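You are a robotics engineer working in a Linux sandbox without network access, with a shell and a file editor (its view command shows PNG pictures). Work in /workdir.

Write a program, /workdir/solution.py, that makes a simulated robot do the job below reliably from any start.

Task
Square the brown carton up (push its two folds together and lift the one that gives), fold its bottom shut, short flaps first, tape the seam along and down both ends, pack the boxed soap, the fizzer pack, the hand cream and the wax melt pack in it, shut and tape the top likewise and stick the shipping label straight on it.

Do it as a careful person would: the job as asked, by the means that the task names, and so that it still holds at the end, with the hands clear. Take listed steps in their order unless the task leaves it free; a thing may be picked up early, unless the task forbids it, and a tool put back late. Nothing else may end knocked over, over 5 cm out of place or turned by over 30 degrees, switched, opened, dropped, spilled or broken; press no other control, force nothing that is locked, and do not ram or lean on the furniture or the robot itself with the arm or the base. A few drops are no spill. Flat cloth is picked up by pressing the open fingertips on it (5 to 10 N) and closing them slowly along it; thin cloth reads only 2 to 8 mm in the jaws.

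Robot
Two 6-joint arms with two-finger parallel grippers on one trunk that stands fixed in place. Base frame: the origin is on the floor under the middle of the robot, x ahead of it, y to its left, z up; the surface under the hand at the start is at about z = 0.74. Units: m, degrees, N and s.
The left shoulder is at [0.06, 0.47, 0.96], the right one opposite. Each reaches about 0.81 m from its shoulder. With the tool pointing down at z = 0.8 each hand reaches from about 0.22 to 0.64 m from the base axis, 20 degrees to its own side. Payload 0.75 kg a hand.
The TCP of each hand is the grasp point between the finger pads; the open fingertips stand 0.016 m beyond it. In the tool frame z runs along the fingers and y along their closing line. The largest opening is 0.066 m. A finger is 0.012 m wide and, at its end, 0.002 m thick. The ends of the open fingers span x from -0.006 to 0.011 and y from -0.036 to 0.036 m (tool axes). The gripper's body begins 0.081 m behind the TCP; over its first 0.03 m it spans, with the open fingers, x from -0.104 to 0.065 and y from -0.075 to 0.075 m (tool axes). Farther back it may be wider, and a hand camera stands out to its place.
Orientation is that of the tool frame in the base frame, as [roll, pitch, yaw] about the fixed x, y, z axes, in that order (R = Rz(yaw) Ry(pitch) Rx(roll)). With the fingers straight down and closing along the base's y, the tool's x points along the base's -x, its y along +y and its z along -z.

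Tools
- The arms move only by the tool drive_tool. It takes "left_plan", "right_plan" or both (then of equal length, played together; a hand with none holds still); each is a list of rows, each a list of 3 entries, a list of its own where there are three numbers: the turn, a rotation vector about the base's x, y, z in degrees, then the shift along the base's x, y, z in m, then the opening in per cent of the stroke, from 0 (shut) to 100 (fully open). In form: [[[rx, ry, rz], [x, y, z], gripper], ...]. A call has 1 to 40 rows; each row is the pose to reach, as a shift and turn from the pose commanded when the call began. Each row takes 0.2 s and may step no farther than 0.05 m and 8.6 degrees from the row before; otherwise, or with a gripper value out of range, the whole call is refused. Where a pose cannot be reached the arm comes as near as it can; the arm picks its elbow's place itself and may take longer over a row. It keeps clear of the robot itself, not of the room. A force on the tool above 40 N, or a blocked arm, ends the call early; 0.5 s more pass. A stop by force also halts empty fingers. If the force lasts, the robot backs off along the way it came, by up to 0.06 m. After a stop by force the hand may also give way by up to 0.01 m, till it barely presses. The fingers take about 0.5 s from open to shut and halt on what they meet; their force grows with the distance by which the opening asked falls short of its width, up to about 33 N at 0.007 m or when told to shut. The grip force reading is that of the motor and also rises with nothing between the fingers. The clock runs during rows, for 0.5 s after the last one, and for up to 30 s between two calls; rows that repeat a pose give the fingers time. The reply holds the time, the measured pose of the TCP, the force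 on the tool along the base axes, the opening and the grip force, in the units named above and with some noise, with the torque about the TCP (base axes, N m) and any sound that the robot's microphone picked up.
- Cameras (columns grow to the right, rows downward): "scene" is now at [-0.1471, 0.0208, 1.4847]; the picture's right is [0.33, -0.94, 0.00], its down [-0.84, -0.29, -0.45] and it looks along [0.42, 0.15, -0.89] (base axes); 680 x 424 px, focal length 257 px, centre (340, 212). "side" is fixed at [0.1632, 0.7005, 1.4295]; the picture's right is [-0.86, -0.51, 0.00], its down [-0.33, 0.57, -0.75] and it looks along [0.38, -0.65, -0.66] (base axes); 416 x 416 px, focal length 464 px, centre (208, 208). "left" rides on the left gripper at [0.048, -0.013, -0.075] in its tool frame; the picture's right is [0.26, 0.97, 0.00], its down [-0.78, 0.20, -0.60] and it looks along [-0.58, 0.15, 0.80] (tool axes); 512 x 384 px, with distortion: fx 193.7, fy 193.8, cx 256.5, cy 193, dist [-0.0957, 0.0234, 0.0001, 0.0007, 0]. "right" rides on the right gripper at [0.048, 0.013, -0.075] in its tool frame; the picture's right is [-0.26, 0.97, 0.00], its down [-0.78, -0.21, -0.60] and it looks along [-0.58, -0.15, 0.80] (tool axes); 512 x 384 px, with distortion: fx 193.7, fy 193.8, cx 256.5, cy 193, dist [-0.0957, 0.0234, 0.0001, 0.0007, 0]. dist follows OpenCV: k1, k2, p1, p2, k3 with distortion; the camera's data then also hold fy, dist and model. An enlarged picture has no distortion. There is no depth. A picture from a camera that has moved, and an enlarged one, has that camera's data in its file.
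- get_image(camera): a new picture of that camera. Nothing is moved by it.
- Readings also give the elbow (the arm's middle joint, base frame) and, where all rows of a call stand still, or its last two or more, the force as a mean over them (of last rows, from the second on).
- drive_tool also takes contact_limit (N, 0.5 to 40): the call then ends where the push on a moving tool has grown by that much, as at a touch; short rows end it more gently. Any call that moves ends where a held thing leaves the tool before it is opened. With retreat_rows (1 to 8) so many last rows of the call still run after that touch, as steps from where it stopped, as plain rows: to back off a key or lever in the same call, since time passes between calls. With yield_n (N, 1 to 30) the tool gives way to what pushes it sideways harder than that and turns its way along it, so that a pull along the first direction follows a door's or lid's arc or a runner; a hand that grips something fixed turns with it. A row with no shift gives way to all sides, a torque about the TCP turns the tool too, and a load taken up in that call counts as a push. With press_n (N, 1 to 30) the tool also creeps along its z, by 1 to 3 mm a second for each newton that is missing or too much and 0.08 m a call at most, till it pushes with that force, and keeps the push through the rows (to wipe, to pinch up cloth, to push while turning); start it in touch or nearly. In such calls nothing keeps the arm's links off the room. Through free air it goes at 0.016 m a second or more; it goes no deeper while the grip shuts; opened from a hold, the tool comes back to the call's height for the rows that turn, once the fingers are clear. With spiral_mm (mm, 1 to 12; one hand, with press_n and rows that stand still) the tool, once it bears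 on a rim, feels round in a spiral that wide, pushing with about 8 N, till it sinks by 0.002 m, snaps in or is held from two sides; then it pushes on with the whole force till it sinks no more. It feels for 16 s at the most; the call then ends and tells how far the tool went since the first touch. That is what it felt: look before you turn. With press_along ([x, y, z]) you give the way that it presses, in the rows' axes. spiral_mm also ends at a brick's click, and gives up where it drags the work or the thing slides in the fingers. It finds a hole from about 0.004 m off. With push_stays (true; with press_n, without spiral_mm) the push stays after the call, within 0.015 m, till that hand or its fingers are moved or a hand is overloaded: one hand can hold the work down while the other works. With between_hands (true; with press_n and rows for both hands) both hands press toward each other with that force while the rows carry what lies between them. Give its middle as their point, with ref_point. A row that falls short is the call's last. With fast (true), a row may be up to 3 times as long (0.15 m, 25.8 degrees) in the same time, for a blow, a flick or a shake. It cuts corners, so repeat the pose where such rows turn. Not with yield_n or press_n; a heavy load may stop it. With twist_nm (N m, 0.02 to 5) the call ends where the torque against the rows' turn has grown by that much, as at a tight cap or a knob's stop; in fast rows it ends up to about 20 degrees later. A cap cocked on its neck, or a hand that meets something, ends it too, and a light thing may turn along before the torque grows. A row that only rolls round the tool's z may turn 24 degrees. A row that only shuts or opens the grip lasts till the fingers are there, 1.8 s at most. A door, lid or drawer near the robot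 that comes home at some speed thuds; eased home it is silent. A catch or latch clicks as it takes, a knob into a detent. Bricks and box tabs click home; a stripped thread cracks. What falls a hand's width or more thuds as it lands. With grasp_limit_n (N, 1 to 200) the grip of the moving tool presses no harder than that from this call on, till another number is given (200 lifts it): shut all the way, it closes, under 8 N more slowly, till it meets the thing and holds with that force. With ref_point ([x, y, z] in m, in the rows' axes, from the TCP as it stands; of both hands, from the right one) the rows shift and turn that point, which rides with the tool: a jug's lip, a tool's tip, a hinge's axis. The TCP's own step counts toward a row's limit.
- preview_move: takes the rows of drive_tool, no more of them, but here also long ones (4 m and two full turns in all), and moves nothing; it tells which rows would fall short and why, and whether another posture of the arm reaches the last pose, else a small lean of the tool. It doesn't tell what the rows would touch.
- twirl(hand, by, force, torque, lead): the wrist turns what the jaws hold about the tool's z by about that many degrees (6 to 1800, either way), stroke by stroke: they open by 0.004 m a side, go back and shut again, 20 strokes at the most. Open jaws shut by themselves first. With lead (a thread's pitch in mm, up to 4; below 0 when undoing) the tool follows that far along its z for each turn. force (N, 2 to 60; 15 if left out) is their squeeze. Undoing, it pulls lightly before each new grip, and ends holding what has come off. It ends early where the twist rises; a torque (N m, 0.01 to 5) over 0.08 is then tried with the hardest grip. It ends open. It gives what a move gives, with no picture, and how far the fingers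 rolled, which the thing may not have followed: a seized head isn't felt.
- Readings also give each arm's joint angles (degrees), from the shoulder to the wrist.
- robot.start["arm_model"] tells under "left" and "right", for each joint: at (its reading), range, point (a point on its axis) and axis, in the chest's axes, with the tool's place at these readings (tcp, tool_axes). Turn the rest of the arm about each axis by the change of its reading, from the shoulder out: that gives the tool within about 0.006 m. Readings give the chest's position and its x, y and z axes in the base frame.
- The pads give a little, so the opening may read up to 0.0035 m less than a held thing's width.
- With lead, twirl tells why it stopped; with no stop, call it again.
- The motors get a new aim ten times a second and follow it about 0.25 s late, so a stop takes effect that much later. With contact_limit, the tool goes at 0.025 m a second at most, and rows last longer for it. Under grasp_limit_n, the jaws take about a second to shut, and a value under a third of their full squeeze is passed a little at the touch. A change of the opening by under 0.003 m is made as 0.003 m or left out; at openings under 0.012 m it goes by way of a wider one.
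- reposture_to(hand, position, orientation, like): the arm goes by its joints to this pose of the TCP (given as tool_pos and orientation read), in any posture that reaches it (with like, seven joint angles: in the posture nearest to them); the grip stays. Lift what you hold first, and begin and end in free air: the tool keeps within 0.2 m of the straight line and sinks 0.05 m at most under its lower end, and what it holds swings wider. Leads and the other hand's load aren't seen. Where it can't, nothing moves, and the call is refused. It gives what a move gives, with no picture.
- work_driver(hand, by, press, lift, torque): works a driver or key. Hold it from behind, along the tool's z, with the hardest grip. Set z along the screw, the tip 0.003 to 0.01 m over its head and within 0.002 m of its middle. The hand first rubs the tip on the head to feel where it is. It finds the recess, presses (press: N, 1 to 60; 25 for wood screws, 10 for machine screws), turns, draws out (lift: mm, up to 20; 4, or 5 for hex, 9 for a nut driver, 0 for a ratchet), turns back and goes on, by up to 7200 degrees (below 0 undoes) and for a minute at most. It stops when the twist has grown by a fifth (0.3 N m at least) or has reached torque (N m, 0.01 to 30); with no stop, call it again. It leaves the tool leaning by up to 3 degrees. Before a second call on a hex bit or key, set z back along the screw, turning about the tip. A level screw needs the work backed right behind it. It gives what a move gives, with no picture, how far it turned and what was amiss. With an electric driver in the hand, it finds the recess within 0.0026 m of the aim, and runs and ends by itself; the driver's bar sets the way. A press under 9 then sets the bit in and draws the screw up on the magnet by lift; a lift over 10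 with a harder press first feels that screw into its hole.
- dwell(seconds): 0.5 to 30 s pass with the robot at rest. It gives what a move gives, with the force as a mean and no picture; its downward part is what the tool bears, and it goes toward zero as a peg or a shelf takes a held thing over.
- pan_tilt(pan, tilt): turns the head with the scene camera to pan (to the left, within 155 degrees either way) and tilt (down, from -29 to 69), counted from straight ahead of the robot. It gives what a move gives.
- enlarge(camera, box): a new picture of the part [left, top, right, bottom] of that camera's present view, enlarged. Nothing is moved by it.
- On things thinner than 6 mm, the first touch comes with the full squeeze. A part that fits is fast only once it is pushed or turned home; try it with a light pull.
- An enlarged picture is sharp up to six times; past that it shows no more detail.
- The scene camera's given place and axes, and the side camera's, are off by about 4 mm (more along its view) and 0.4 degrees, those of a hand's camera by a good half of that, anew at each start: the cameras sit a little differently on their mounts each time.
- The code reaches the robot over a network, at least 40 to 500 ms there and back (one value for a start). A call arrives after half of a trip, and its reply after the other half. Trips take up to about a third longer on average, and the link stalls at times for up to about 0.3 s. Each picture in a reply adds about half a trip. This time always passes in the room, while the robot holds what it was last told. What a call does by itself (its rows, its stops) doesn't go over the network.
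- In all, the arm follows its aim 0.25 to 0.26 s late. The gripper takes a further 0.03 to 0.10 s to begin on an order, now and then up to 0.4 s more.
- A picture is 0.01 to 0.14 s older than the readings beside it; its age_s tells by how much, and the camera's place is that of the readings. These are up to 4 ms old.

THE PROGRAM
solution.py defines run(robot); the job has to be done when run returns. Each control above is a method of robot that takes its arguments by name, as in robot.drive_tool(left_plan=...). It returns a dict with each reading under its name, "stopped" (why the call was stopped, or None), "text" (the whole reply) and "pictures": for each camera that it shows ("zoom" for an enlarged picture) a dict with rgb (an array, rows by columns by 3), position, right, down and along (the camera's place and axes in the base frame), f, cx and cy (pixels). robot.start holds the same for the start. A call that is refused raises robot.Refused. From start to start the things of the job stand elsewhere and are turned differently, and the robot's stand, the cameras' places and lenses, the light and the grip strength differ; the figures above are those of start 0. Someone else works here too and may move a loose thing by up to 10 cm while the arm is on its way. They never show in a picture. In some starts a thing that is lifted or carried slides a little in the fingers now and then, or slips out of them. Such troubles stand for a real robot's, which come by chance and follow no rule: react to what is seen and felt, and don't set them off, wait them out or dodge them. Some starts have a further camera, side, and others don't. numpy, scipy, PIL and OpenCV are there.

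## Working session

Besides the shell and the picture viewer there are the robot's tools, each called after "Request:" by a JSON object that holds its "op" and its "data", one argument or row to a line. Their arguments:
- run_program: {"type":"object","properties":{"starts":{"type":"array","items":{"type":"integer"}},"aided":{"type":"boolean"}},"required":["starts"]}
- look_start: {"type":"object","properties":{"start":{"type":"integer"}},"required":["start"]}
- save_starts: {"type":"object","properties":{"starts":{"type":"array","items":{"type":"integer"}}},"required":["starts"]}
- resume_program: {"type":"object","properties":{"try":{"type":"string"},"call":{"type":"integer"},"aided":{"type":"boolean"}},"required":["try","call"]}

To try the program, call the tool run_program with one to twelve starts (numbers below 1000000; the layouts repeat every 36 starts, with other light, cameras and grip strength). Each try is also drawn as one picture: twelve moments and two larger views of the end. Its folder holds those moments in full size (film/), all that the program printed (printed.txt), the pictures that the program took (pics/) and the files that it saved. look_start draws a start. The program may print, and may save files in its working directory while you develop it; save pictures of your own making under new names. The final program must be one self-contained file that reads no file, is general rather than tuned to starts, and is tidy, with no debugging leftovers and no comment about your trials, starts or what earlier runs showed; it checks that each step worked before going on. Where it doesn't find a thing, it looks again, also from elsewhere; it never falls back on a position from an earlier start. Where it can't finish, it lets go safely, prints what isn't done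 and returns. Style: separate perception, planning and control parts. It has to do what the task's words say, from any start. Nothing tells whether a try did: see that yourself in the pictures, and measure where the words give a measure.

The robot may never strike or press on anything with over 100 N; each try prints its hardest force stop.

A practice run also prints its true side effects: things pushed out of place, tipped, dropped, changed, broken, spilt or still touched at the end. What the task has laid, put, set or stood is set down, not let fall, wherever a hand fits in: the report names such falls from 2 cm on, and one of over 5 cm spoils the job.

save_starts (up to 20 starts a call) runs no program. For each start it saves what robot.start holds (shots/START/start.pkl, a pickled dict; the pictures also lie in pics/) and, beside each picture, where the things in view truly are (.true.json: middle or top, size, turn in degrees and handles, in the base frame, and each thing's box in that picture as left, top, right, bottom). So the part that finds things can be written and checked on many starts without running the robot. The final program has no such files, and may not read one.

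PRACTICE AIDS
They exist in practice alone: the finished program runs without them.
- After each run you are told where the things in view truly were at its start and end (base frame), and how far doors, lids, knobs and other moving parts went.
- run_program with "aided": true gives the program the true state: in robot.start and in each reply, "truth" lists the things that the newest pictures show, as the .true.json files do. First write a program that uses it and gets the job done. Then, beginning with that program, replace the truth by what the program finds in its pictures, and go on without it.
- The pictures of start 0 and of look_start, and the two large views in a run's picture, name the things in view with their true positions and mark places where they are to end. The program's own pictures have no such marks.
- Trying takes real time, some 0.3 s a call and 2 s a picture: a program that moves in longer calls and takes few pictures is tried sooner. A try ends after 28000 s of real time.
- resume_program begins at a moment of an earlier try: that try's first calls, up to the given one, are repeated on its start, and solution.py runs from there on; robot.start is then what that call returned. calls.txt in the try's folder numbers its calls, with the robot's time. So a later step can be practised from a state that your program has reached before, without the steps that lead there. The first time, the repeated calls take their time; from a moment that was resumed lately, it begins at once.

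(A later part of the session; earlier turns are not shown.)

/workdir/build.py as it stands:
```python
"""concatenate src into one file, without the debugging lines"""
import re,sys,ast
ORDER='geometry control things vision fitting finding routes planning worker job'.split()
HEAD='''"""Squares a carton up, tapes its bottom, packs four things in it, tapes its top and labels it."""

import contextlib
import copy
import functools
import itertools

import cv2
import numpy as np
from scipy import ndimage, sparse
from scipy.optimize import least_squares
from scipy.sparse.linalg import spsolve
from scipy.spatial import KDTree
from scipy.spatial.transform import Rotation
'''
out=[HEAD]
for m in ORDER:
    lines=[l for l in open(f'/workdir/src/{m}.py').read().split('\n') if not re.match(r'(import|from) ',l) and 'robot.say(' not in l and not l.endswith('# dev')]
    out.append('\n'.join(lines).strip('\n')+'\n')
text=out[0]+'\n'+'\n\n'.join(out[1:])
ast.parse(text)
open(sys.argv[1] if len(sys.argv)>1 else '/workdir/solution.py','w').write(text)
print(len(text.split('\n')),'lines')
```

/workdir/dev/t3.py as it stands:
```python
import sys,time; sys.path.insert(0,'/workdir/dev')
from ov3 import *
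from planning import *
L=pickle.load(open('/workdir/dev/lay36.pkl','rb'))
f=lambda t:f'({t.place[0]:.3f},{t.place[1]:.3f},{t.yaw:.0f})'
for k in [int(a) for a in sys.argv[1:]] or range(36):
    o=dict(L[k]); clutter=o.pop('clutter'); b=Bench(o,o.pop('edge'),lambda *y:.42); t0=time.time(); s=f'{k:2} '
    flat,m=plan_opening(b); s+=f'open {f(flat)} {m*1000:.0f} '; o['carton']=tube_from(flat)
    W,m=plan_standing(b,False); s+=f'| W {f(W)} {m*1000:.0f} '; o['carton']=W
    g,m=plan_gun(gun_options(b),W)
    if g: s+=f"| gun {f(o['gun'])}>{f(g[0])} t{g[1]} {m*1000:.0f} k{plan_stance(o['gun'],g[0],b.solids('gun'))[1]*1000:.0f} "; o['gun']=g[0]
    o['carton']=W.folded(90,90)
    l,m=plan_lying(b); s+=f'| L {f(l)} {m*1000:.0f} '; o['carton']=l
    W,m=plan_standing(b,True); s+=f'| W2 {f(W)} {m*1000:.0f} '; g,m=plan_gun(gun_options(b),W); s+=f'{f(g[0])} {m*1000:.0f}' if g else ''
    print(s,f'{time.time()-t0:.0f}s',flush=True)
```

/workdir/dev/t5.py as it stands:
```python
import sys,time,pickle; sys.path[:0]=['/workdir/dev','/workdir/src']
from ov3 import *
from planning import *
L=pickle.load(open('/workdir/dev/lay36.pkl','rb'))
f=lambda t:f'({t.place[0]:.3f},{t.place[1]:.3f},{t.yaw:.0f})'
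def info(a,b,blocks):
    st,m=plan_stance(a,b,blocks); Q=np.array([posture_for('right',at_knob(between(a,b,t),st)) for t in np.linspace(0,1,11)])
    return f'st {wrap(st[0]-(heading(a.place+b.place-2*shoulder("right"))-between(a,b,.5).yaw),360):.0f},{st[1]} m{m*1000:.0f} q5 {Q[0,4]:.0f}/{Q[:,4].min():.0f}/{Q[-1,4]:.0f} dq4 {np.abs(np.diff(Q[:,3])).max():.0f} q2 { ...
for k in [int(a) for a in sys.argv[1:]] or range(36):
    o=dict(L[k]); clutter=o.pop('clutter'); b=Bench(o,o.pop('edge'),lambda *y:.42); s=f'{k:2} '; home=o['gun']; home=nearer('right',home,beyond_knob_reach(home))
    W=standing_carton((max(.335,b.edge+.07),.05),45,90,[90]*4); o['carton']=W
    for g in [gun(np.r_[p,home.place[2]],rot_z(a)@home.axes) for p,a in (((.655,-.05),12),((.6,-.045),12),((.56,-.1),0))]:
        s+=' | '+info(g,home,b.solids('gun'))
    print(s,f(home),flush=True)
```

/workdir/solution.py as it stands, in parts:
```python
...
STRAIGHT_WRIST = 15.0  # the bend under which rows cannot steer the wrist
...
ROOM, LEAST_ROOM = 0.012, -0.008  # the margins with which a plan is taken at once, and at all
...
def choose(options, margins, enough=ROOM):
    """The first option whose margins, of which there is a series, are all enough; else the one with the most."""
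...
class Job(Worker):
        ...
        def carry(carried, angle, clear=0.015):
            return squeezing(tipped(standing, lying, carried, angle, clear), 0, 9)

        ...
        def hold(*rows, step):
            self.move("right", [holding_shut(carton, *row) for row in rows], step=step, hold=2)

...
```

```bash
cd /workdir; dev/p <<'E'
sub('planning','''            yield 0.001 * (min(bends) - STRAIGHT_WRIST)

    stances = [(outward + swing, tilt) for swings in ((0, -10, 10, -20, 20), (-30, 30, -40, 40)) for tilt in (40, 30, 47, 53) for swing in swings]
    return choose(stances, margins)
''','''            yield np.interp(min(bends) - STRAIGHT_WRIST, [-7, 6, 11], [LEAST_ROOM, 0, ROOM])

    stances = [(outward + swing, tilt) for swings in ((0, -10, 10, -20, 20), (-25, 25, -30, 30, -15, 15))
               for tilt in (40, 30, 47, 53) for swing in swings]
    return choose(stances, margins)
''')
sub('planning','''    """The bearing and tilt of the right hand's fingers on the gun's knob, for dragging it to a goal."""''','''    """The bearing and tilt of the right hand's fingers on the gun's knob, for dragging it to a goal with a well bent wrist."""''')
sub('worker','''        """After a trouble: take the hands away from whatever they touch, and put back what they hold."""''','''        """After a trouble: let go of what the hands only pinch, take them away, and put back what they carry."""''')
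E
time python dev/t5.py 4 35 9 10 11 12 13 14 15 16 17 18 24 | cut -c1-190; python dev/t3.py 9 10 11 12 13 14 15 16 17 18 2>&1 | cut -c1-200; python build.py && python dev/names.py | tail -4; python dev/smoke.py 106_start34 | cut -c1-80; grep -n "def back_off" -A22 solution.py; cp solution.py dev/built_111.py; rm -rf dev/src_111; cp -r src dev/src_111
```

```text
 4  | st -25,53 m6 q5 29/27/30 dq4 5 q2 64 | st -20,40 m12 q5 34/26/26 dq4 2 q2 57 | st 0,30 m12 q5 33/32/33 dq4 1 q2 46 (0.597,-0.152,-93)
35  | st -25,53 m7 q5 27/27/32 dq4 4 q2 63 | st -20,40 m12 q5 33/31/31 dq4 2 q2 57 | st -20,40 m11 q5 26/26/27 dq4 1 q2 48 (0.597,-0.110,-90)
 9  | st 20,53 m2 q5 34/24/24 dq4 2 q2 66 | st 20,53 m2 q5 26/25/26 dq4 3 q2 66 | st -15,47 m-4 q5 17/17/34 dq4 6 q2 69 (0.676,-0.059,-85)
10  | st -20,53 m4 q5 26/23/23 dq4 3 q2 63 | st -10,40 m12 q5 29/27/27 dq4 0 q2 56 | st -20,40 m12 q5 29/28/29 dq4 2 q2 54 (0.669,-0.177,-90)
11  | st -25,53 m4 q5 32/27/27 dq4 4 q2 65 | st -20,40 m12 q5 36/26/26 dq4 1 q2 58 | st 0,30 m12 q5 33/33/36 dq4 1 q2 50 (0.638,-0.197,-102)
12  | st -20,53 m7 q5 25/24/24 dq4 2 q2 63 | st 0,40 m12 q5 27/27/28 dq4 0 q2 56 | st -20,40 m12 q5 29/29/33 dq4 2 q2 57 (0.678,-0.163,-75)
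13  | st -15,47 m8 q5 26/26/32 dq4 4 q2 63 | st 0,40 m12 q5 28/28/32 dq4 2 q2 59 | st 20,40 m10 q5 26/26/39 dq4 2 q2 62 (0.602,-0.022,-93)
14  | st -25,53 m4 q5 32/-27/-27 dq4 176 q2 65 | st 25,40 m12 q5 39/27/27 dq4 2 q2 59 | st 0,30 m12 q5 33/28/28 dq4 2 q2 46 (0.601,-0.221,-87)
15  | st -25,53 m5 q5 31/-28/-28 dq4 177 q2 65 | st -25,40 m12 q5 39/26/26 dq4 2 q2 59 | st 0,30 m12 q5 33/29/29 dq4 1 q2 46 (0.599,-0.202,-90)
16  | st -25,53 m4 q5 31/-27/-27 dq4 176 q2 65 | st 25,40 m12 q5 40/26/26 dq4 2 q2 59 | st 0,30 m12 q5 33/28/28 dq4 1 q2 46 (0.594,-0.212,-90)
17  | st -15,47 m7 q5 27/24/24 dq4 3 q2 63 | st -10,40 m12 q5 28/28/28 dq4 1 q2 55 | st -20,40 m12 q5 26/26/31 dq4 1 q2 54 (0.627,-0.107,-93)
18  | st -25,53 m6 q5 29/27/29 dq4 5 q2 64 | st -20,40 m11 q5 34/26/26 dq4 2 q2 57 | st 0,30 m12 q5 33/32/32 dq4 1 q2 46 (0.597,-0.160,-90)
24  | st 15,53 m3 q5 25/22/22 dq4 2 q2 65 | st 20,53 m0 q5 23/23/29 dq4 3 q2 67 | st -20,53 m2 q5 26/22/26 dq4 7 q2 66 (0.712,-0.119,-80)
 9 open (0.336,0.103,83) 13 | W (0.336,0.060,45) 14 | gun (0.707,-0.038,-85)>(0.580,0.030,-85) t45 14 k-60 | L (0.336,0.075,70) 15 | W2 (0.336,0.060,45) 18 (0.580,0.030,-85) 20 8s
10 open (0.342,-0.017,90) 13 | W (0.342,0.015,45) 9 | gun (0.669,-0.177,-90)>(0.605,0.005,-66) t45 9 k8 | L (0.342,0.000,70) 15 | W2 (0.342,0.015,45) 12 (0.605,0.005,-66) 12 27s
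11 open (0.330,0.050,90) 13 | W (0.335,0.060,45) 10 | gun (0.638,-0.197,-102)>(0.580,0.030,-78) t30 10 k7 | L (0.380,0.045,100) 12 | W2 (0.335,0.045,45) 18 (0.580,0.030,-78) 18 17s
12 open (0.330,0.020,90) 12 | W (0.335,0.045,45) 13 | gun (0.678,-0.163,-75)>(0.605,0.005,-75) t30 13 k9 | L (0.365,0.075,100) 13 | W2 (0.335,0.045,45) 14 (0.605,0.005,-75) 14 9s
13 open (0.345,0.103,83) 13 | W (0.335,0.060,45) 12 | gun (0.602,-0.022,-93)>(0.605,-0.020,-81) t45 12 k12 | L (0.335,0.075,70) 15 | W2 (0.335,0.060,45) 12 (0.605,-0.020,-81) 12 7s
14 open (0.330,-0.017,90) 12 | W (0.335,0.015,45) 10 | gun (0.601,-0.221,-87)>(0.630,-0.020,-63) t30 10 k9 | L (0.350,0.045,100) 15 | W2 (0.335,0.045,45) 10 (0.630,-0.020,-51) 10 32s
15 open (0.330,-0.017,90) 12 | W (0.335,0.000,45) 7 | gun (0.599,-0.202,-90)>(0.605,-0.020,-66) t40 7 k12 | L (0.350,0.045,100) 15 | W2 (0.335,0.060,45) 10 (0.630,-0.020,-54) 10 34s
16 open (0.330,-0.017,90) 12 | W (0.335,0.015,45) 13 | gun (0.594,-0.212,-90)>(0.605,0.005,-66) t30 13 k8 | L (0.350,0.060,100) 16 | W2 (0.335,0.060,45) 11 (0.630,-0.020,-54) 11 23s
17 open (0.330,0.065,90) 22 | W (0.335,0.015,45) 11 | gun (0.627,-0.107,-93)>(0.605,0.005,-69) t30 11 k10 | L (0.335,0.015,80) 15 | W2 (0.335,0.060,45) 11 (0.630,-0.020,-57) 11 21s
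18 open (0.330,0.035,90) 13 | W (0.335,0.000,45) 7 | gun (0.597,-0.160,-90)>(0.605,-0.020,-66) t40 7 k11 | L (0.350,0.045,100) 13 | W2 (0.335,0.060,45) 7 (0.630,-0.020,-54) 7 32s
2935 lines
undefined []
unused ['run']
twice set()
long lines 4
106_start34 cart 0.352,-0.064,90 gun 0.601,-0.214,-89 labe 0.333,-0.330,0 boxe 0
2263:    def back_off(self):
2264-        """After a trouble: let go of what the hands only pinch, take them away, and put back what they carry."""
2265-        for hand in HANDS:
2266-            self.arms.adopt(hand)
2267-            if self.held[hand] and self.held[hand][0] != "label" and self.arms.width(hand) < 0.01:
2268-                self.give_up(hand, self.taken[hand][0].moved(np.r_[self.carried(hand).place[:2], self.taken[hand][0].place[2]]))
2269-            opening, width = self.arms.grip[hand], 100 * self.arms.width(hand) / STROKE
2270-            if not self.held[hand]:
2271-                opening = min(width + 30, 100) if width > opening + 6 else max(opening, 20)
2272-            self.arms.move(**{hand: [(None, None, opening)]}, hold=3)
2273-        for hand in HANDS:
2274-            p, R = self.arms.aimed(hand)
2275-            back = 0 * Z if self.held[hand] else -0.05 * R[:, 2]
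2276-            with contextlib.suppress(Failure):
2277-                self.move(hand, [(p + back, R), (p + back + np.clip(1.0 - p[2], 0, 0.08) * Z, R)], step=0.01)
2278-        for hand in sorted(HANDS, key=lambda hand: self.held[hand] is not None):
2279-            if self.held[hand] and self.held[hand][0] != "label":
2280-                self.put_back(hand)
2281-            self.park(hand)
2282-
2283-    def approach(self, name, hovering, *cameras):
2284-        """Take hands to the row hovering(thing) beside a thing, again if the thing has been moved meanwhile."""
2285-        for _ in range(4):
real	0m6.203s
user	0m6.387s
sys	0m0.019s
```

Request:
{"op": "run_program", "data": {
  "starts": [81,82,83,84,85,86,87,88,89,90]
}}

```text
start 81: the program ran to its end; ended at 1922 s after 641 calls; force stops 0; side effects: none; picture: runs/111_start81/film.png
truly, at the start (base frame, m): brown carton middle [0.416, 0.23, 0.742], turned -79.0 degrees; boxed soap middle [0.674, 0.38, 0.763], turned -98.0 degrees; brown carton inside top [0.372, 0.222, 0.818], turned -79.0 degrees; fizzer pack middle [0.66, 0.277, 0.767], turned -98.0 degrees; hand cream middle [0.755, 0.367, 0.764], turned -98.0 degrees; wax melt pack middle [0.739, 0.263, 0.761], turned -98.0 degrees; shipping label middle [0.42, -0.164, 0.815], turned -83.0 degrees; brown carton back bottom flap middle [0.356, 0.067, 0.751], turned to 0.0 degrees (shut 90.0, open 0.0); brown carton back wall middle [0.444, 0.083, 0.751], turned to 178.0 degrees (shut 90.0, open 0.0); label feeder middle [0.446, -0.161, 0.777], turned -83.0 degrees; brown carton left wall middle [0.409, 0.265, 0.748], turned to 2.0 degrees (shut 90.0, open 0.0); brown carton left bottom flap middle [0.326, 0.249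, 0.748], turned to 0.0 degrees (shut 90.0, open 0.0); brown carton back top flap middle [0.531, 0.1, 0.751], turned to 0.0 degrees (shut 90.0, open 0.0); pink rosette middle [0.588, 0.574, 0.786], turned -90.0 degrees; brown carton left top flap middle [0.492, 0.281, 0.748], turned to 0.0 degrees (shut 90.0, open 0.0); brown carton front bottom flap middle [0.328, 0.214, 0.742], turned to 0.0 degrees (shut 90.0, open 0.0)
truly, at the end (base frame, m): brown carton middle [0.407, -0.005, 0.792], turned -136.0 degrees; boxed soap middle [0.348, -0.008, 0.762], turned 42.0 degrees; brown carton inside top [0.354, 0.051, 0.748], turned -136.0 degrees; fizzer pack middle [0.327, 0.069, 0.765], turned -134.0 degrees; hand cream middle [0.422, 0.056, 0.763], turned -139.0 degrees; wax melt pack middle [0.388, 0.115, 0.773], turned 46.0 degrees; shipping label middle [0.42, -0.164, 0.815], turned -83.0 degrees; pink rosette middle [0.588, 0.574, 0.786], turned -90.0 degrees; hat box price card middle [0.662, 0.57, 0.783], turned -90.0 degrees
truly, parts that move: brown carton back bottom flap turns from 90 (shut) to 0 (open) degrees: 0 at the start, -6.6 to 90.4 on the way, 90 at the end; brown carton back wall turns from 90 (shut) to 0 (open) degrees: 178 at the start, 45 to 178 on the way, 88.4 at the end; brown carton left wall turns from 90 (shut) to 0 (open) degrees: 2 at the start, 2 to 135 on the way, 91.6 at the end; brown carton left bottom flap turns from 90 (shut) to 0 (open) degrees: 0 at the start, 0 to 152.2 on the way, 89.7 at the end; brown carton back top flap turns from 90 (shut) to 0 (open) degrees: 0 at the start, -97.6 to 2.7 on the way, -55.6 at the end; brown carton left top flap turns from 90 (shut) to 0 (open) degrees: 0 at the start, 0 to 121.3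 on the way, 73 at the end; brown carton front bottom flap turns from 90 (shut) to 0 (open) degrees: 0 at the start, 0 to 90.4 on the way, 90 at the end; brown carton front top flap turns from 90 (shut) to 0 (open) degrees: 0 at the start, -110.4 to 4.6 on the way, -63.6 at the end
Trying to pack the four things: the wax melt pack is not between the fingers.
Trying to fold the top shut: the short flaps do not stay down.
Trying to fold the top shut: the short flaps do not stay down.
Trying to fold the top shut: the short flaps do not stay down.
Trying to fold the top shut: the short flaps do not stay down.
Not done: fold the top shut; tape the top; put the tape gun back; stick the label on.

start 82: the program ran to its end; ended at 1679 s after 532 calls; force stops 0; side effects: none; picture: runs/111_start82/film.png
truly, at the start (base frame, m): boxed soap middle [0.571, 0.188, 0.763], turned 7.0 degrees; brown carton inside top [0.355, 0.029, 0.818], turned -85.0 degrees; fizzer pack middle [0.674, 0.2, 0.767], turned 7.0 degrees; hand cream middle [0.563, 0.269, 0.764], turned 7.0 degrees; wax melt pack middle [0.668, 0.28, 0.761], turned 7.0 degrees; shipping label middle [0.395, -0.326, 0.815], turned -77.0 degrees; brown carton back bottom flap middle [0.325, -0.125, 0.751], turned to 0.0 degrees (shut 90.0, open 0.0); brown carton back wall middle [0.414, -0.116, 0.751], turned to 178.0 degrees (shut 90.0, open 0.0); brown carton front bottom flap middle [0.311, 0.024, 0.742], turned to 0.0 degrees (shut 90.0, open 0.0); brown carton left bottom flap middle [0.311, 0.06, 0.748], turned to 0.0 degrees (shut 90.0, open 0.0); brown carton left wall middle [0.396, 0.068, 0.748], turned to 2.0 degrees (shut 90.0, open 0.0); brown carton back top flap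 middle [0.502, -0.108, 0.751], turned to 0.0 degrees (shut 90.0, open 0.0); brown carton front top flap middle [0.488, 0.041, 0.742], turned to 0.0 degrees (shut 90.0, open 0.0); brown carton left top flap middle [0.481, 0.076, 0.748], turned to 0.0 degrees (shut 90.0, open 0.0); label feeder middle [0.42, -0.32, 0.777], turned -77.0 degrees; red tape gun middle [0.667, -0.144, 0.769], turned -91.0 degrees
truly, at the end (base frame, m): brown carton middle [0.403, 0.013, 0.792], turned -134.0 degrees; boxed soap middle [0.336, 0.015, 0.762], turned -133.0 degrees; brown carton inside top [0.348, 0.066, 0.748], turned -134.0 degrees; fizzer pack middle [0.316, 0.091, 0.764], turned -137.0 degrees; hand cream middle [0.411, 0.072, 0.763], turned 49.0 degrees; wax melt pack middle [0.374, 0.139, 0.76], turned 44.0 degrees; shipping label middle [0.373, 0.037, 0.845], turned -44.0 degrees; pink rosette middle [0.588, 0.424, 0.786], turned -90.0 degrees; label feeder middle [0.42, -0.32, 0.777], turned -77.0 degrees
truly, parts that move: brown carton back bottom flap turns from 90 (shut) to 0 (open) degrees: 0 at the start, -7.9 to 90.3 on the way, 90 at the end; brown carton back wall turns from 90 (shut) to 0 (open) degrees: 178 at the start, 45 to 178 on the way, 88.3 at the end; brown carton front bottom flap turns from 90 (shut) to 0 (open) degrees: 0 at the start, 0 to 90.3 on the way, 90 at the end; brown carton left bottom flap turns from 90 (shut) to 0 (open) degrees: 0 at the start, 0 to 144 on the way, 89.7 at the end; brown carton left wall turns from 90 (shut) to 0 (open) degrees: 2 at the start, 2 to 135 on the way, 91.7 at the end; brown carton back top flap turns from 90 (shut) to 0 (open) degrees: 0 at the start, -97.4 to 90.3 on the way, 90.2 at the end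; brown carton front top flap turns from 90 (shut) to 0 (open) degrees: 0 at the start, -106.9 to 90.3 on the way, 90.3 at the end; brown carton left top flap turns from 90 (shut) to 0 (open) degrees: 0 at the start, 0 to 141.5 on the way, 90 at the end
The carton is packed, taped and labelled.

start 83: the program ran to its end; ended at 1470 s after 504 calls; force stops 0; side effects: none; picture: runs/111_start83/film.png
truly, at the start (base frame, m): brown carton middle [0.413, 0.078, 0.742], turned -84.0 degrees; boxed soap middle [0.683, 0.194, 0.763], turned 121.0 degrees; brown carton inside top [0.369, 0.074, 0.818], turned -84.0 degrees; fizzer pack middle [0.63, 0.283, 0.767], turned 121.0 degrees; hand cream middle [0.612, 0.154, 0.764], turned 121.0 degrees; wax melt pack middle [0.56, 0.245, 0.761], turned 121.0 degrees; shipping label middle [0.361, -0.267, 0.815], turned -103.0 degrees; brown carton left wall middle [0.41, 0.113, 0.748], turned to 2.0 degrees (shut 90.0, open 0.0); brown carton left top flap middle [0.494, 0.121, 0.748], turned to 0.0 degrees (shut 90.0, open 0.0); brown carton left bottom flap middle [0.325, 0.105, 0.748], turned to 0.0 degrees (shut 90.0, open 0.0); brown carton back bottom flap middle [0.339, -0.08, 0.751], turned to 0.0 degrees (shut 90.0, open 0.0); brown carton front top flap middle [0.501, 0.087, 0.742], turned to 0.0 degrees (shut 90.0, open 0.0); brown carton front bottom flap middle [0.325, 0.069, 0.742], turned to 0.0 degrees (shut 90.0, open 0.0); order board middle [0.622, 0.218, 0.744], turned 121.0 degrees; brown carton back wall middle [0.428, -0.071, 0.751], turned to 178.0 degrees (shut 90.0, open 0.0); pink rosette middle [0.538, 0.474, 0.786], turned -90.0 degrees
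truly, at the end (base frame, m): brown carton middle [0.399, -0.019, 0.792], turned -134.0 degrees; boxed soap middle [0.337, -0.023, 0.762], turned 46.0 degrees; brown carton inside top [0.343, 0.034, 0.748], turned -134.0 degrees; fizzer pack middle [0.308, 0.055, 0.765], turned 46.0 degrees; hand cream middle [0.406, 0.041, 0.763], turned -134.0 degrees; wax melt pack middle [0.373, 0.099, 0.76], turned -136.0 degrees; shipping label middle [0.37, 0.008, 0.845], turned -44.0 degrees; pink rosette middle [0.538, 0.474, 0.786], turned -90.0 degrees; hat box price card middle [0.612, 0.47, 0.783], turned -90.0 degrees; green foam riser middle [0.618, 0.577, 0.777], turned -90.0 degrees; greeting card pick middle [0.678, 0.472, 0.805], turned -90.0 degrees
truly, parts that move: brown carton left wall turns from 90 (shut) to 0 (open) degrees: 2 at the start, 2 to 135 on the way, 91.6 at the end; brown carton left top flap turns from 90 (shut) to 0 (open) degrees: 0 at the start, 0 to 141.3 on the way, 90 at the end; brown carton left bottom flap turns from 90 (shut) to 0 (open) degrees: 0 at the start, 0 to 148.1 on the way, 89.7 at the end; brown carton back bottom flap turns from 90 (shut) to 0 (open) degrees: 0 at the start, -6.6 to 90.3 on the way, 90 at the end; brown carton front top flap turns from 90 (shut) to 0 (open) degrees: 0 at the start, -108.7 to 90.3 on the way, 90.3 at the end; brown carton front bottom flap turns from 90 (shut) to 0 (open) degrees: 0 at the start, 0 to 90.3 on the way, 90 at the end; brown carton back wall turns from 90 (shut) to 0 (open) degrees: 178 at the start, 45 to 178 on the way, 88.4 at the end; brown carton back top flap turns from 90 (shut) to 0 (open) degrees: 0 at the start, -97.4 to 90.3 on the way, 90.2 at the end
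The carton is packed, taped and labelled.

start 84: the program ran to its end; ended at 1550 s after 523 calls; force stops 0; side effects: none; picture: runs/111_start84/film.png
truly, at the start (base frame, m): brown carton middle [0.453, 0.083, 0.742], turned -112.0 degrees; boxed soap middle [0.494, 0.261, 0.763], turned -2.0 degrees; brown carton inside top [0.411, 0.099, 0.818], turned -112.0 degrees; fizzer pack middle [0.598, 0.257, 0.767], turned -2.0 degrees; hand cream middle [0.499, 0.342, 0.764], turned -2.0 degrees; wax melt pack middle [0.604, 0.337, 0.761], turned -2.0 degrees; shipping label middle [0.344, -0.288, 0.815], turned -92.0 degrees; brown carton back bottom flap middle [0.315, -0.024, 0.751], turned to 0.0 degrees (shut 90.0, open 0.0); pink rosette middle [0.537, 0.474, 0.786], turned -90.0 degrees; brown carton right bottom flap middle [0.306, -0.058, 0.744], turned to -0.0 degrees (shut 90.0, open 0.0); order board middle [0.548, 0.299, 0.744], turned -2.0 degrees; brown carton left bottom flap middle [0.386, 0.147, 0.748], turned to 0.0 degrees (shut 90.0, open 0.0); brown carton back wall middle [0.398, -0.057, 0.751], turned to 178.0 degrees (shut 90.0, open 0.0); brown carton right wall middle [0.385, -0.089, 0.744], turned to 2.0 degrees (shut 90.0, open 0.0); brown carton front bottom flap middle [0.37, 0.115, 0.742], turned to 0.0 degrees (shut 90.0, open 0.0); brown carton left wall middle [0.465, 0.116, 0.748], turned to 2.0 degrees (shut 90.0, open 0.0)
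truly, at the end (base frame, m): brown carton middle [0.39, 0.013, 0.792], turned -131.0 degrees; boxed soap middle [0.321, 0.011, 0.762], turned -130.0 degrees; brown carton inside top [0.332, 0.063, 0.748], turned -131.0 degrees; fizzer pack middle [0.294, 0.084, 0.767], turned -127.0 degrees; hand cream middle [0.398, 0.072, 0.763], turned 57.0 degrees; wax melt pack middle [0.35, 0.136, 0.76], turned 49.0 degrees; shipping label middle [0.36, 0.038, 0.845], turned -41.0 degrees; pink rosette middle [0.537, 0.474, 0.786], turned -90.0 degrees; hat box price card middle [0.611, 0.47, 0.783], turned -90.0 degrees; green foam riser middle [0.618, 0.577, 0.777], turned -90.0 degrees; greeting card pick middle [0.678, 0.472, 0.805], turned -90.0 degrees; label feeder middle [0.37, -0.289, 0.777], turned -92.0 degrees
truly, parts that move: brown carton back bottom flap turns from 90 (shut) to 0 (open) degrees: 0 at the start, -6.5 to 90.3 on the way, 90 at the end; brown carton right bottom flap turns from 90 (shut) to 0 (open) degrees: -0 at the start, -0 to 143.3 on the way, 89.7 at the end; brown carton left bottom flap turns from 90 (shut) to 0 (open) degrees: 0 at the start, 0 to 147.7 on the way, 89.7 at the end; brown carton back wall turns from 90 (shut) to 0 (open) degrees: 178 at the start, 45 to 178 on the way, 88.4 at the end; brown carton right wall turns from 90 (shut) to 0 (open) degrees: 2 at the start, 2 to 135 on the way, 91.6 at the end; brown carton front bottom flap turns from 90 (shut) to 0 (open) degrees: 0 at the start, -0.4 to 90.3 on the way, 90 at the end; brown carton left wall turns from 90 (shut) to 0 (open) degrees: 2 at the start, 2 to 135 on the way, 91.6 at the end; brown carton left top flap turns from 90 (shut) to 0 (open) degrees: 0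 at the start, -1.8 to 141.5 on the way, 90 at the end
Trying to pack the four things: a move ended early: stopped in row 8 (left hand): the held thing left the tool; the commanded pose is now the measured one.
The carton is packed, taped and labelled.

start 85: the program ran to its end; ended at 1886 s after 571 calls; force stops 0; side effects: none; picture: runs/111_start85/film.png
truly, at the start (base frame, m): brown carton middle [0.337, 0.182, 0.742], turned -85.0 degrees; boxed soap middle [0.487, 0.388, 0.763], turned -15.0 degrees; brown carton inside top [0.293, 0.177, 0.818], turned -85.0 degrees; fizzer pack middle [0.587, 0.36, 0.767], turned -15.0 degrees; hand cream middle [0.511, 0.466, 0.764], turned -15.0 degrees; wax melt pack middle [0.611, 0.437, 0.761], turned -15.0 degrees; shipping label middle [0.413, -0.158, 0.815], turned -103.0 degrees; brown carton back bottom flap middle [0.262, 0.024, 0.751], turned to 0.0 degrees (shut 90.0, open 0.0); brown carton back wall middle [0.351, 0.032, 0.751], turned to 178.0 degrees (shut 90.0, open 0.0); brown carton front bottom flap middle [0.248, 0.173, 0.742], turned to 0.0 degrees (shut 90.0, open 0.0); brown carton back top flap middle [0.439, 0.041, 0.751], turned to 0.0 degrees (shut 90.0, open 0.0); brown carton left bottom flap middle [0.249, 0.209, 0.748], turned to 0.0 degrees (shut 90.0, open 0.0); brown carton left wall middle [0.334, 0.217, 0.748], turned to 2.0 degrees (shut 90.0, open 0.0); brown carton front top flap middle [0.425, 0.19, 0.742], turned to 0.0 degrees (shut 90.0, open 0.0); brown carton left top flap middle [0.418, 0.225, 0.748], turned to 0.0 degrees (shut 90.0, open 0.0); pink rosette middle [0.488, 0.574, 0.786], turned -90.0 degrees
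truly, at the end (base frame, m): brown carton middle [0.391, 0.052, 0.792], turned -131.0 degrees; boxed soap middle [0.326, 0.049, 0.762], turned -134.0 degrees; brown carton inside top [0.333, 0.103, 0.748], turned -131.0 degrees; fizzer pack middle [0.301, 0.119, 0.765], turned -131.0 degrees; hand cream middle [0.401, 0.11, 0.763], turned -132.0 degrees; wax melt pack middle [0.352, 0.174, 0.76], turned 49.0 degrees; shipping label middle [0.38, 0.101, 0.845], turned -41.0 degrees; pink rosette middle [0.488, 0.574, 0.786], turned -90.0 degrees; hat box price card middle [0.562, 0.57, 0.783], turned -90.0 degrees; greeting card pick middle [0.628, 0.572, 0.805], turned -90.0 degrees; green foam riser middle [0.568, 0.677, 0.777], turned -90.0 degrees; trimmings board middle [0.598, 0.635, 0.759], turned -90.0 degrees; order board middle [0.548, 0.413, 0.744], turned -15.0 degrees
truly, parts that move: brown carton back bottom flap turns from 90 (shut) to 0 (open) degrees: 0 at the start, -6.8 to 90.3 on the way, 90 at the end; brown carton back wall turns from 90 (shut) to 0 (open) degrees: 178 at the start, 45 to 178 on the way, 88.3 at the end; brown carton front bottom flap turns from 90 (shut) to 0 (open) degrees: 0 at the start, 0 to 90.3 on the way, 90 at the end; brown carton back top flap turns from 90 (shut) to 0 (open) degrees: 0 at the start, -97.5 to 90.3 on the way, 90.2 at the end; brown carton left bottom flap turns from 90 (shut) to 0 (open) degrees: 0 at the start, 0 to 149.1 on the way, 89.7 at the end; brown carton left wall turns from 90 (shut) to 0 (open) degrees: 2 at the start, 2 to 135 on the way, 91.7 at the end; brown carton front top flap turns from 90 (shut) to 0 (open) degrees: 0 at the start, -109.2 to 90.3 on the way, 90.3 at the end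; brown carton left top flap turns from 90 (shut) to 0 (open) degrees: 0 at the start, -2.2 to 141.7 on the way, 90 at the end
The carton is packed, taped and labelled.

start 86: the program ran to its end; ended at 1647 s after 600 calls; force stops 1, the hardest at 40 N; side effects: none; picture: runs/111_start86/film.png
truly, at the start (base frame, m): brown carton middle [0.353, 0.015, 0.742], turned -90.0 degrees; boxed soap middle [0.613, 0.179, 0.763], turned 73.0 degrees; brown carton inside top [0.308, 0.015, 0.818], turned -90.0 degrees; fizzer pack middle [0.643, 0.278, 0.767], turned 73.0 degrees; hand cream middle [0.535, 0.205, 0.764], turned 73.0 degrees; wax melt pack middle [0.568, 0.305, 0.761], turned 73.0 degrees; shipping label middle [0.333, -0.325, 0.815], turned -90.0 degrees; brown carton back bottom flap middle [0.264, -0.135, 0.751], turned to 0.0 degrees (shut 90.0, open 0.0); brown carton back wall middle [0.353, -0.135, 0.751], turned to 178.0 degrees (shut 90.0, open 0.0); brown carton right bottom flap middle [0.268, -0.17, 0.744], turned to -0.0 degrees (shut 90.0, open 0.0); brown carton front bottom flap middle [0.264, 0.015, 0.742], turned to 0.0 degrees (shut 90.0, open 0.0); brown carton left wall middle [0.353, 0.05, 0.748], turned to 2.0 degrees (shut 90.0, open 0.0); brown carton left bottom flap middle [0.268, 0.05, 0.748], turned to 0.0 degrees (shut 90.0, open 0.0); pink rosette middle [0.487, 0.424, 0.786], turned -90.0 degrees; brown carton left top flap middle [0.438, 0.05, 0.748], turned to 0.0 degrees (shut 90.0, open 0.0); brown carton back top flap middle [0.442, -0.135, 0.751], turned to 0.0 degrees (shut 90.0, open 0.0)
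truly, at the end (base frame, m): brown carton middle [0.398, 0.0, 0.792], turned -132.0 degrees; boxed soap middle [0.338, -0.003, 0.762], turned 48.0 degrees; brown carton inside top [0.341, 0.051, 0.748], turned -132.0 degrees; fizzer pack middle [0.303, 0.074, 0.765], turned -131.0 degrees; hand cream middle [0.402, 0.064, 0.763], turned 48.0 degrees; wax melt pack middle [0.366, 0.121, 0.76], turned 48.0 degrees; shipping label middle [0.37, 0.027, 0.845], turned -43.0 degrees; pink rosette middle [0.487, 0.424, 0.786], turned -90.0 degrees; green foam riser middle [0.568, 0.527, 0.777], turned -90.0 degrees; hat box price card middle [0.562, 0.42, 0.783], turned -90.0 degrees; label feeder middle [0.359, -0.325, 0.777], turned -90.0 degrees; pink hat box middle [0.586, 0.73, 0.781], turned -90.0 degrees; greeting card pick middle [0.628, 0.422, 0.805], turned -90.0 degrees; pink soap rose middle [0.499, 0.908, 0.789], turned -90.0 degrees
truly, parts that move: brown carton back bottom flap turns from 90 (shut) to 0 (open) degrees: 0 at the start, -6.6 to 90.3 on the way, 90 at the end; brown carton back wall turns from 90 (shut) to 0 (open) degrees: 178 at the start, 45 to 178 on the way, 88.4 at the end; brown carton right bottom flap turns from 90 (shut) to 0 (open) degrees: -0 at the start, -0 to 144.2 on the way, 89.7 at the end; brown carton front bottom flap turns from 90 (shut) to 0 (open) degrees: 0 at the start, 0 to 90.3 on the way, 90 at the end; brown carton left wall turns from 90 (shut) to 0 (open) degrees: 2 at the start, 2 to 135 on the way, 91.6 at the end; brown carton left bottom flap turns from 90 (shut) to 0 (open) degrees: 0 at the start, 0 to 149.6 on the way, 89.7 at the end; brown carton left top flap turns from 90 (shut) to 0 (open) degrees: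 0 at the start, -0.2 to 141.5 on the way, 90 at the end; brown carton back top flap turns from 90 (shut) to 0 (open) degrees: 0 at the start, -97.4 to 90.3 on the way, 90.3 at the end
Trying to tape the bottom: a move ended early: stopped in row 1 (left hand): the force on the tool passed its limit at 40 N (the readings are from after the stop); the commanded pose is now the measured one.
Trying to pack the four things: a move ended early: stopped in row 7 (left hand): the held thing left the tool; the commanded pose is now the measured one.
The carton is packed, taped and labelled.

start 87: the program ran to its end; ended at 1546 s after 516 calls; force stops 0; side effects: none; picture: runs/111_start87/film.png
truly, at the start (base frame, m): brown carton middle [0.353, 0.015, 0.742], turned -90.0 degrees; boxed soap middle [0.563, 0.283, 0.763], turned -95.0 degrees; brown carton inside top [0.308, 0.015, 0.818], turned -90.0 degrees; fizzer pack middle [0.553, 0.18, 0.767], turned -95.0 degrees; hand cream middle [0.644, 0.274, 0.764], turned -95.0 degrees; wax melt pack middle [0.633, 0.17, 0.761], turned -95.0 degrees; shipping label middle [0.333, -0.325, 0.815], turned -90.0 degrees; brown carton back wall middle [0.353, -0.135, 0.751], turned to 178.0 degrees (shut 90.0, open 0.0); brown carton back bottom flap middle [0.264, -0.135, 0.751], turned to 0.0 degrees (shut 90.0, open 0.0); brown carton back top flap middle [0.442, -0.135, 0.751], turned to 0.0 degrees (shut 90.0, open 0.0); brown carton right bottom flap middle [0.268, -0.17, 0.744], turned to -0.0 degrees (shut 90.0, open 0.0); brown carton front bottom flap middle [0.264, 0.015, 0.742], turned to 0.0 degrees (shut 90.0, open 0.0); brown carton left wall middle [0.353, 0.05, 0.748],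 turned to 2.0 degrees (shut 90.0, open 0.0); brown carton left bottom flap middle [0.268, 0.05, 0.748], turned to 0.0 degrees (shut 90.0, open 0.0); brown carton front top flap middle [0.442, 0.015, 0.742], turned to 0.0 degrees (shut 90.0, open 0.0); brown carton left top flap middle [0.438, 0.05, 0.748], turned to 0.0 degrees (shut 90.0, open 0.0)
truly, at the end (base frame, m): brown carton middle [0.392, -0.003, 0.792], turned -133.0 degrees; boxed soap middle [0.323, 0.002, 0.762], turned 48.0 degrees; brown carton inside top [0.336, 0.049, 0.748], turned -133.0 degrees; fizzer pack middle [0.307, 0.076, 0.764], turned -134.0 degrees; hand cream middle [0.409, 0.054, 0.763], turned 54.0 degrees; wax melt pack middle [0.369, 0.121, 0.76], turned 48.0 degrees; shipping label middle [0.36, 0.022, 0.845], turned -43.0 degrees; pink rosette middle [0.488, 0.424, 0.786], turned -90.0 degrees; green foam riser middle [0.568, 0.527, 0.777], turned -90.0 degrees; hat box price card middle [0.562, 0.42, 0.783], turned -90.0 degrees; pink hat box middle [0.586, 0.73, 0.781], turned -90.0 degrees; greeting card pick middle [0.628, 0.422, 0.805], turned -90.0 degrees; label feeder middle [0.359, -0.325, 0.777], turned -90.0 degrees; pink soap rose middle [0.5, 0.908, 0.789], turned -90.0 degrees
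truly, parts that move: brown carton back wall turns from 90 (shut) to 0 (open) degrees: 178 at the start, 45 to 178 on the way, 88.5 at the end; brown carton back bottom flap turns from 90 (shut) to 0 (open) degrees: 0 at the start, -7.7 to 90.4 on the way, 90 at the end; brown carton back top flap turns from 90 (shut) to 0 (open) degrees: 0 at the start, -97.3 to 90.3 on the way, 90.2 at the end; brown carton right bottom flap turns from 90 (shut) to 0 (open) degrees: -0 at the start, -0 to 147 on the way, 89.7 at the end; brown carton front bottom flap turns from 90 (shut) to 0 (open) degrees: 0 at the start, 0 to 90.4 on the way, 90 at the end; brown carton left wall turns from 90 (shut) to 0 (open) degrees: 2 at the start, 2 to 135 on the way, 91.5 at the end; brown carton left bottom flap turns from 90 (shut) to 0 (open) degrees: 0 at the start, 0 to 149.8 on the way, 89.7 at the end; brown carton front top flap turns from 90 (shut) to 0 (open) degrees: 0 at the start, -110.1 to 90.3 on the way, 90.3 at the end
The carton is packed, taped and labelled.

start 88: the program ran to its end; ended at 1626 s after 555 calls; force stops 0; side effects: none; picture: runs/111_start88/film.png
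truly, at the start (base frame, m): brown carton middle [0.353, 0.015, 0.742], turned -90.0 degrees; boxed soap middle [0.492, 0.245, 0.763], turned -17.0 degrees; brown carton inside top [0.308, 0.015, 0.818], turned -90.0 degrees; fizzer pack middle [0.592, 0.215, 0.767], turned -17.0 degrees; hand cream middle [0.519, 0.323, 0.764], turned -17.0 degrees; wax melt pack middle [0.618, 0.29, 0.761], turned -17.0 degrees; shipping label middle [0.333, -0.325, 0.815], turned -90.0 degrees; brown carton back wall middle [0.353, -0.135, 0.751], turned to 178.0 degrees (shut 90.0, open 0.0); brown carton back bottom flap middle [0.264, -0.135, 0.751], turned to 0.0 degrees (shut 90.0, open 0.0); brown carton left wall middle [0.353, 0.05, 0.748], turned to 2.0 degrees (shut 90.0, open 0.0); brown carton back top flap middle [0.442, -0.135, 0.751], turned to 0.0 degrees (shut 90.0, open 0.0); brown carton front bottom flap middle [0.264, 0.015, 0.742], turned to 0.0 degrees (shut 90.0, open 0.0); brown carton left bottom flap middle [0.268, 0.05, 0.748], turned to 0.0 degrees (shut 90.0, open 0.0); brown carton front top flap middle [0.442, 0.015, 0.742], turned to 0.0 degrees (shut 90.0, open 0.0); brown carton left top flap middle [0.438, 0.05, 0.748], turned to 0.0 degrees (shut 90.0, open 0.0); pink rosette middle [0.487, 0.424, 0.786], turned -90.0 degrees
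truly, at the end (base frame, m): brown carton middle [0.397, 0.0, 0.792], turned -135.0 degrees; boxed soap middle [0.332, 0.004, 0.762], turned -138.0 degrees; brown carton inside top [0.342, 0.054, 0.748], turned -135.0 degrees; fizzer pack middle [0.309, 0.073, 0.765], turned -134.0 degrees; hand cream middle [0.409, 0.063, 0.763], turned -116.0 degrees; wax melt pack middle [0.363, 0.126, 0.76], turned 47.0 degrees; shipping label middle [0.367, 0.027, 0.845], turned -45.0 degrees; pink rosette middle [0.487, 0.424, 0.786], turned -90.0 degrees; green foam riser middle [0.568, 0.527, 0.777], turned -90.0 degrees; hat box price card middle [0.562, 0.42, 0.783], turned -90.0 degrees; label feeder middle [0.359, -0.325, 0.777], turned -90.0 degrees; greeting card pick middle [0.628, 0.422, 0.805], turned -90.0 degrees; pink hat box middle [0.586, 0.73, 0.781], turned -90.0 degrees
truly, parts that move: brown carton back wall turns from 90 (shut) to 0 (open) degrees: 178 at the start, 45 to 178 on the way, 88.4 at the end; brown carton back bottom flap turns from 90 (shut) to 0 (open) degrees: 0 at the start, -5.5 to 90.4 on the way, 90 at the end; brown carton left wall turns from 90 (shut) to 0 (open) degrees: 2 at the start, 2 to 135 on the way, 91.6 at the end; brown carton back top flap turns from 90 (shut) to 0 (open) degrees: 0 at the start, -97.5 to 90.3 on the way, 90.2 at the end; brown carton front bottom flap turns from 90 (shut) to 0 (open) degrees: 0 at the start, -0.6 to 90.4 on the way, 90 at the end; brown carton left bottom flap turns from 90 (shut) to 0 (open) degrees: 0 at the start, 0 to 150.3 on the way, 89.7 at the end; brown carton front top flap turns from 90 (shut) to 0 (open) degrees: 0 at the start, -105.9 to 90.3 on the way, 90.3 at the end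; brown carton left top flap turns from 90 (shut) to 0 (open) degrees: 0 at the start, 0 to 141.6 on the way, 90 at the end
The carton is packed, taped and labelled.

start 89: the program ran to its end; ended at 1479 s after 514 calls; force stops 0; side effects: none; picture: runs/111_start89/film.png
truly, at the start (base frame, m): brown carton middle [0.352, 0.137, 0.742], turned -77.0 degrees; boxed soap middle [0.514, 0.347, 0.763], turned -92.0 degrees; brown carton inside top [0.308, 0.127, 0.818], turned -77.0 degrees; fizzer pack middle [0.51, 0.243, 0.767], turned -92.0 degrees; hand cream middle [0.596, 0.342, 0.764], turned -92.0 degrees; wax melt pack middle [0.59, 0.237, 0.761], turned -92.0 degrees; shipping label middle [0.443, -0.273, 0.815], turned -92.0 degrees; brown carton back bottom flap middle [0.298, -0.029, 0.751], turned to 0.0 degrees (shut 90.0, open 0.0); brown carton back wall middle [0.385, -0.009, 0.751], turned to 178.0 degrees (shut 90.0, open 0.0); brown carton front bottom flap middle [0.265, 0.118, 0.742], turned to 0.0 degrees (shut 90.0, open 0.0); brown carton left bottom flap middle [0.261, 0.153, 0.748], turned to 0.0 degrees (shut 90.0, open 0.0); brown carton left top flap middle [0.427, 0.19, 0.748], turned to 0.0 degrees (shut 90.0, open 0.0); brown carton left wall middle [0.344, 0.171, 0.748], turned to 2.0 degrees (shut 90.0, open 0.0); brown carton back top flap middle [0.471, 0.01, 0.751], turned to 0.0 degrees (shut 90.0, open 0.0); brown carton front top flap middle [0.438, 0.157, 0.742], turned to 0.0 degrees (shut 90.0, open 0.0); order board middle [0.552, 0.294, 0.744], turned -92.0 degrees
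truly, at the end (base frame, m): brown carton middle [0.393, 0.008, 0.792], turned -129.0 degrees; boxed soap middle [0.328, 0.007, 0.762], turned 51.0 degrees; brown carton inside top [0.334, 0.057, 0.748], turned -129.0 degrees; fizzer pack middle [0.298, 0.079, 0.765], turned 51.0 degrees; hand cream middle [0.403, 0.067, 0.763], turned -123.0 degrees; wax melt pack middle [0.354, 0.131, 0.76], turned 52.0 degrees; shipping label middle [0.366, 0.035, 0.845], turned -40.0 degrees; pink rosette middle [0.538, 0.474, 0.786], turned -90.0 degrees; hat box price card middle [0.612, 0.47, 0.783], turned -90.0 degrees; green foam riser middle [0.618, 0.577, 0.777], turned -90.0 degrees; greeting card pick middle [0.678, 0.472, 0.805], turned -90.0 degrees
truly, parts that move: brown carton back bottom flap turns from 90 (shut) to 0 (open) degrees: 0 at the start, -7.2 to 90.3 on the way, 90 at the end; brown carton back wall turns from 90 (shut) to 0 (open) degrees: 178 at the start, 45 to 178 on the way, 88.5 at the end; brown carton front bottom flap turns from 90 (shut) to 0 (open) degrees: 0 at the start, 0 to 90.3 on the way, 90 at the end; brown carton left bottom flap turns from 90 (shut) to 0 (open) degrees: 0 at the start, 0 to 149 on the way, 89.7 at the end; brown carton left top flap turns from 90 (shut) to 0 (open) degrees: 0 at the start, 0 to 141.4 on the way, 90 at the end; brown carton left wall turns from 90 (shut) to 0 (open) degrees: 2 at the start, 2 to 135 on the way, 91.5 at the end; brown carton back top flap turns from 90 (shut) to 0 (open) degrees: 0 at the start, -97.6 to 90.3 on the way, 90.2 at the end; brown carton front top flap turns from 90 (shut) to 0 (open) degrees: 0 at the start, -112.3 to 90.3 on the way, 90.3 at the end
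The carton is packed, taped and labelled.

start 90: the program ran to its end; ended at 1615 s after 558 calls; force stops 0; side effects: none; picture: runs/111_start90/film.png
truly, at the start (base frame, m): brown carton middle [0.353, 0.065, 0.742], turned -90.0 degrees; boxed soap middle [0.647, 0.138, 0.763], turned 80.0 degrees; brown carton inside top [0.308, 0.065, 0.818], turned -90.0 degrees; fizzer pack middle [0.665, 0.24, 0.767], turned 80.0 degrees; hand cream middle [0.567, 0.154, 0.764], turned 80.0 degrees; wax melt pack middle [0.587, 0.257, 0.761], turned 80.0 degrees; shipping label middle [0.333, -0.275, 0.815], turned -90.0 degrees; pink rosette middle [0.487, 0.474, 0.786], turned -90.0 degrees; brown carton back bottom flap middle [0.264, -0.085, 0.751], turned to 0.0 degrees (shut 90.0, open 0.0); brown carton left top flap middle [0.438, 0.1, 0.748], turned to 0.0 degrees (shut 90.0, open 0.0); brown carton back wall middle [0.353, -0.085, 0.751], turned to 178.0 degrees (shut 90.0, open 0.0); brown carton left wall middle [0.353, 0.1, 0.748], turned to 2.0 degrees (shut 90.0, open 0.0); hat box price card middle [0.561, 0.47, 0.783], turned -90.0 degrees; greeting card pick middle [0.628, 0.472, 0.805], turned -90.0 degrees; order board middle [0.617, 0.196, 0.744], turned 80.0 degrees; brown carton front bottom flap middle [0.264, 0.065, 0.742], turned to 0.0 degrees (shut 90.0, open 0.0)
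truly, at the end (base frame, m): brown carton middle [0.395, 0.012, 0.792], turned -134.0 degrees; boxed soap middle [0.327, 0.009, 0.762], turned 50.0 degrees; brown carton inside top [0.34, 0.066, 0.748], turned -134.0 degrees; fizzer pack middle [0.312, 0.082, 0.765], turned 49.0 degrees; hand cream middle [0.402, 0.075, 0.763], turned -134.0 degrees; wax melt pack middle [0.369, 0.131, 0.76], turned -132.0 degrees; shipping label middle [0.37, 0.041, 0.845], turned -45.0 degrees; pink rosette middle [0.487, 0.474, 0.786], turned -90.0 degrees; hat box price card middle [0.561, 0.47, 0.783], turned -90.0 degrees; green foam riser middle [0.568, 0.577, 0.777], turned -90.0 degrees; greeting card pick middle [0.628, 0.472, 0.805], turned -90.0 degrees; pink hat box middle [0.586, 0.78, 0.781], turned -90.0 degrees; trimmings board middle [0.598, 0.535, 0.759], turned -90.0 degrees
truly, parts that move: brown carton back bottom flap turns from 90 (shut) to 0 (open) degrees: 0 at the start, -7.5 to 90.4 on the way, 90 at the end; brown carton left top flap turns from 90 (shut) to 0 (open) degrees: 0 at the start, 0 to 141.4 on the way, 90 at the end; brown carton back wall turns from 90 (shut) to 0 (open) degrees: 178 at the start, 45 to 178 on the way, 88.4 at the end; brown carton left wall turns from 90 (shut) to 0 (open) degrees: 2 at the start, 2 to 135 on the way, 91.6 at the end; brown carton front bottom flap turns from 90 (shut) to 0 (open) degrees: 0 at the start, 0 to 90.4 on the way, 90 at the end; brown carton front top flap turns from 90 (shut) to 0 (open) degrees: 0 at the start, -113.4 to 90.3 on the way, 90.3 at the end; brown carton left bottom flap turns from 90 (shut) to 0 (open) degrees: 0 at the start, 0 to 149.7 on the way, 89.7 at the end; brown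 carton back top flap turns from 90 (shut) to 0 (open) degrees: 0 at the start, -97.6 to 90.3 on the way, 90.2 at the end
The carton is packed, taped and labelled.
```

```bash
cd /workdir; cmp solution.py runs/111_start90/solution.py && echo same; grep -nE "open\(|pickle|truth|robot\.say|# dev|\.json" solution.py | head -5; python - <<'E'
import cv2,glob,numpy as np
ims=[]
for s in range(81,91):
    z=sorted(glob.glob(f'runs/111_start{s}/pics/*_zoom.png'))[-1]
    e=cv2.imread(f'runs/111_start{s}/film.png')[600:1000,0:640]
    a=cv2.resize(cv2.imread(z),(300,187)); b=cv2.resize(e[70:330,180:596],(300,187))
    cv2.putText(a,str(s),(4,18),0,.7,(255,255,255),2); ims.append(np.vstack([a,b]))
cv2.imwrite('/tmp/a.png',np.vstack([np.hstack(ims[:5]),np.hstack(ims[5:])]))
E
```

```text
same
```

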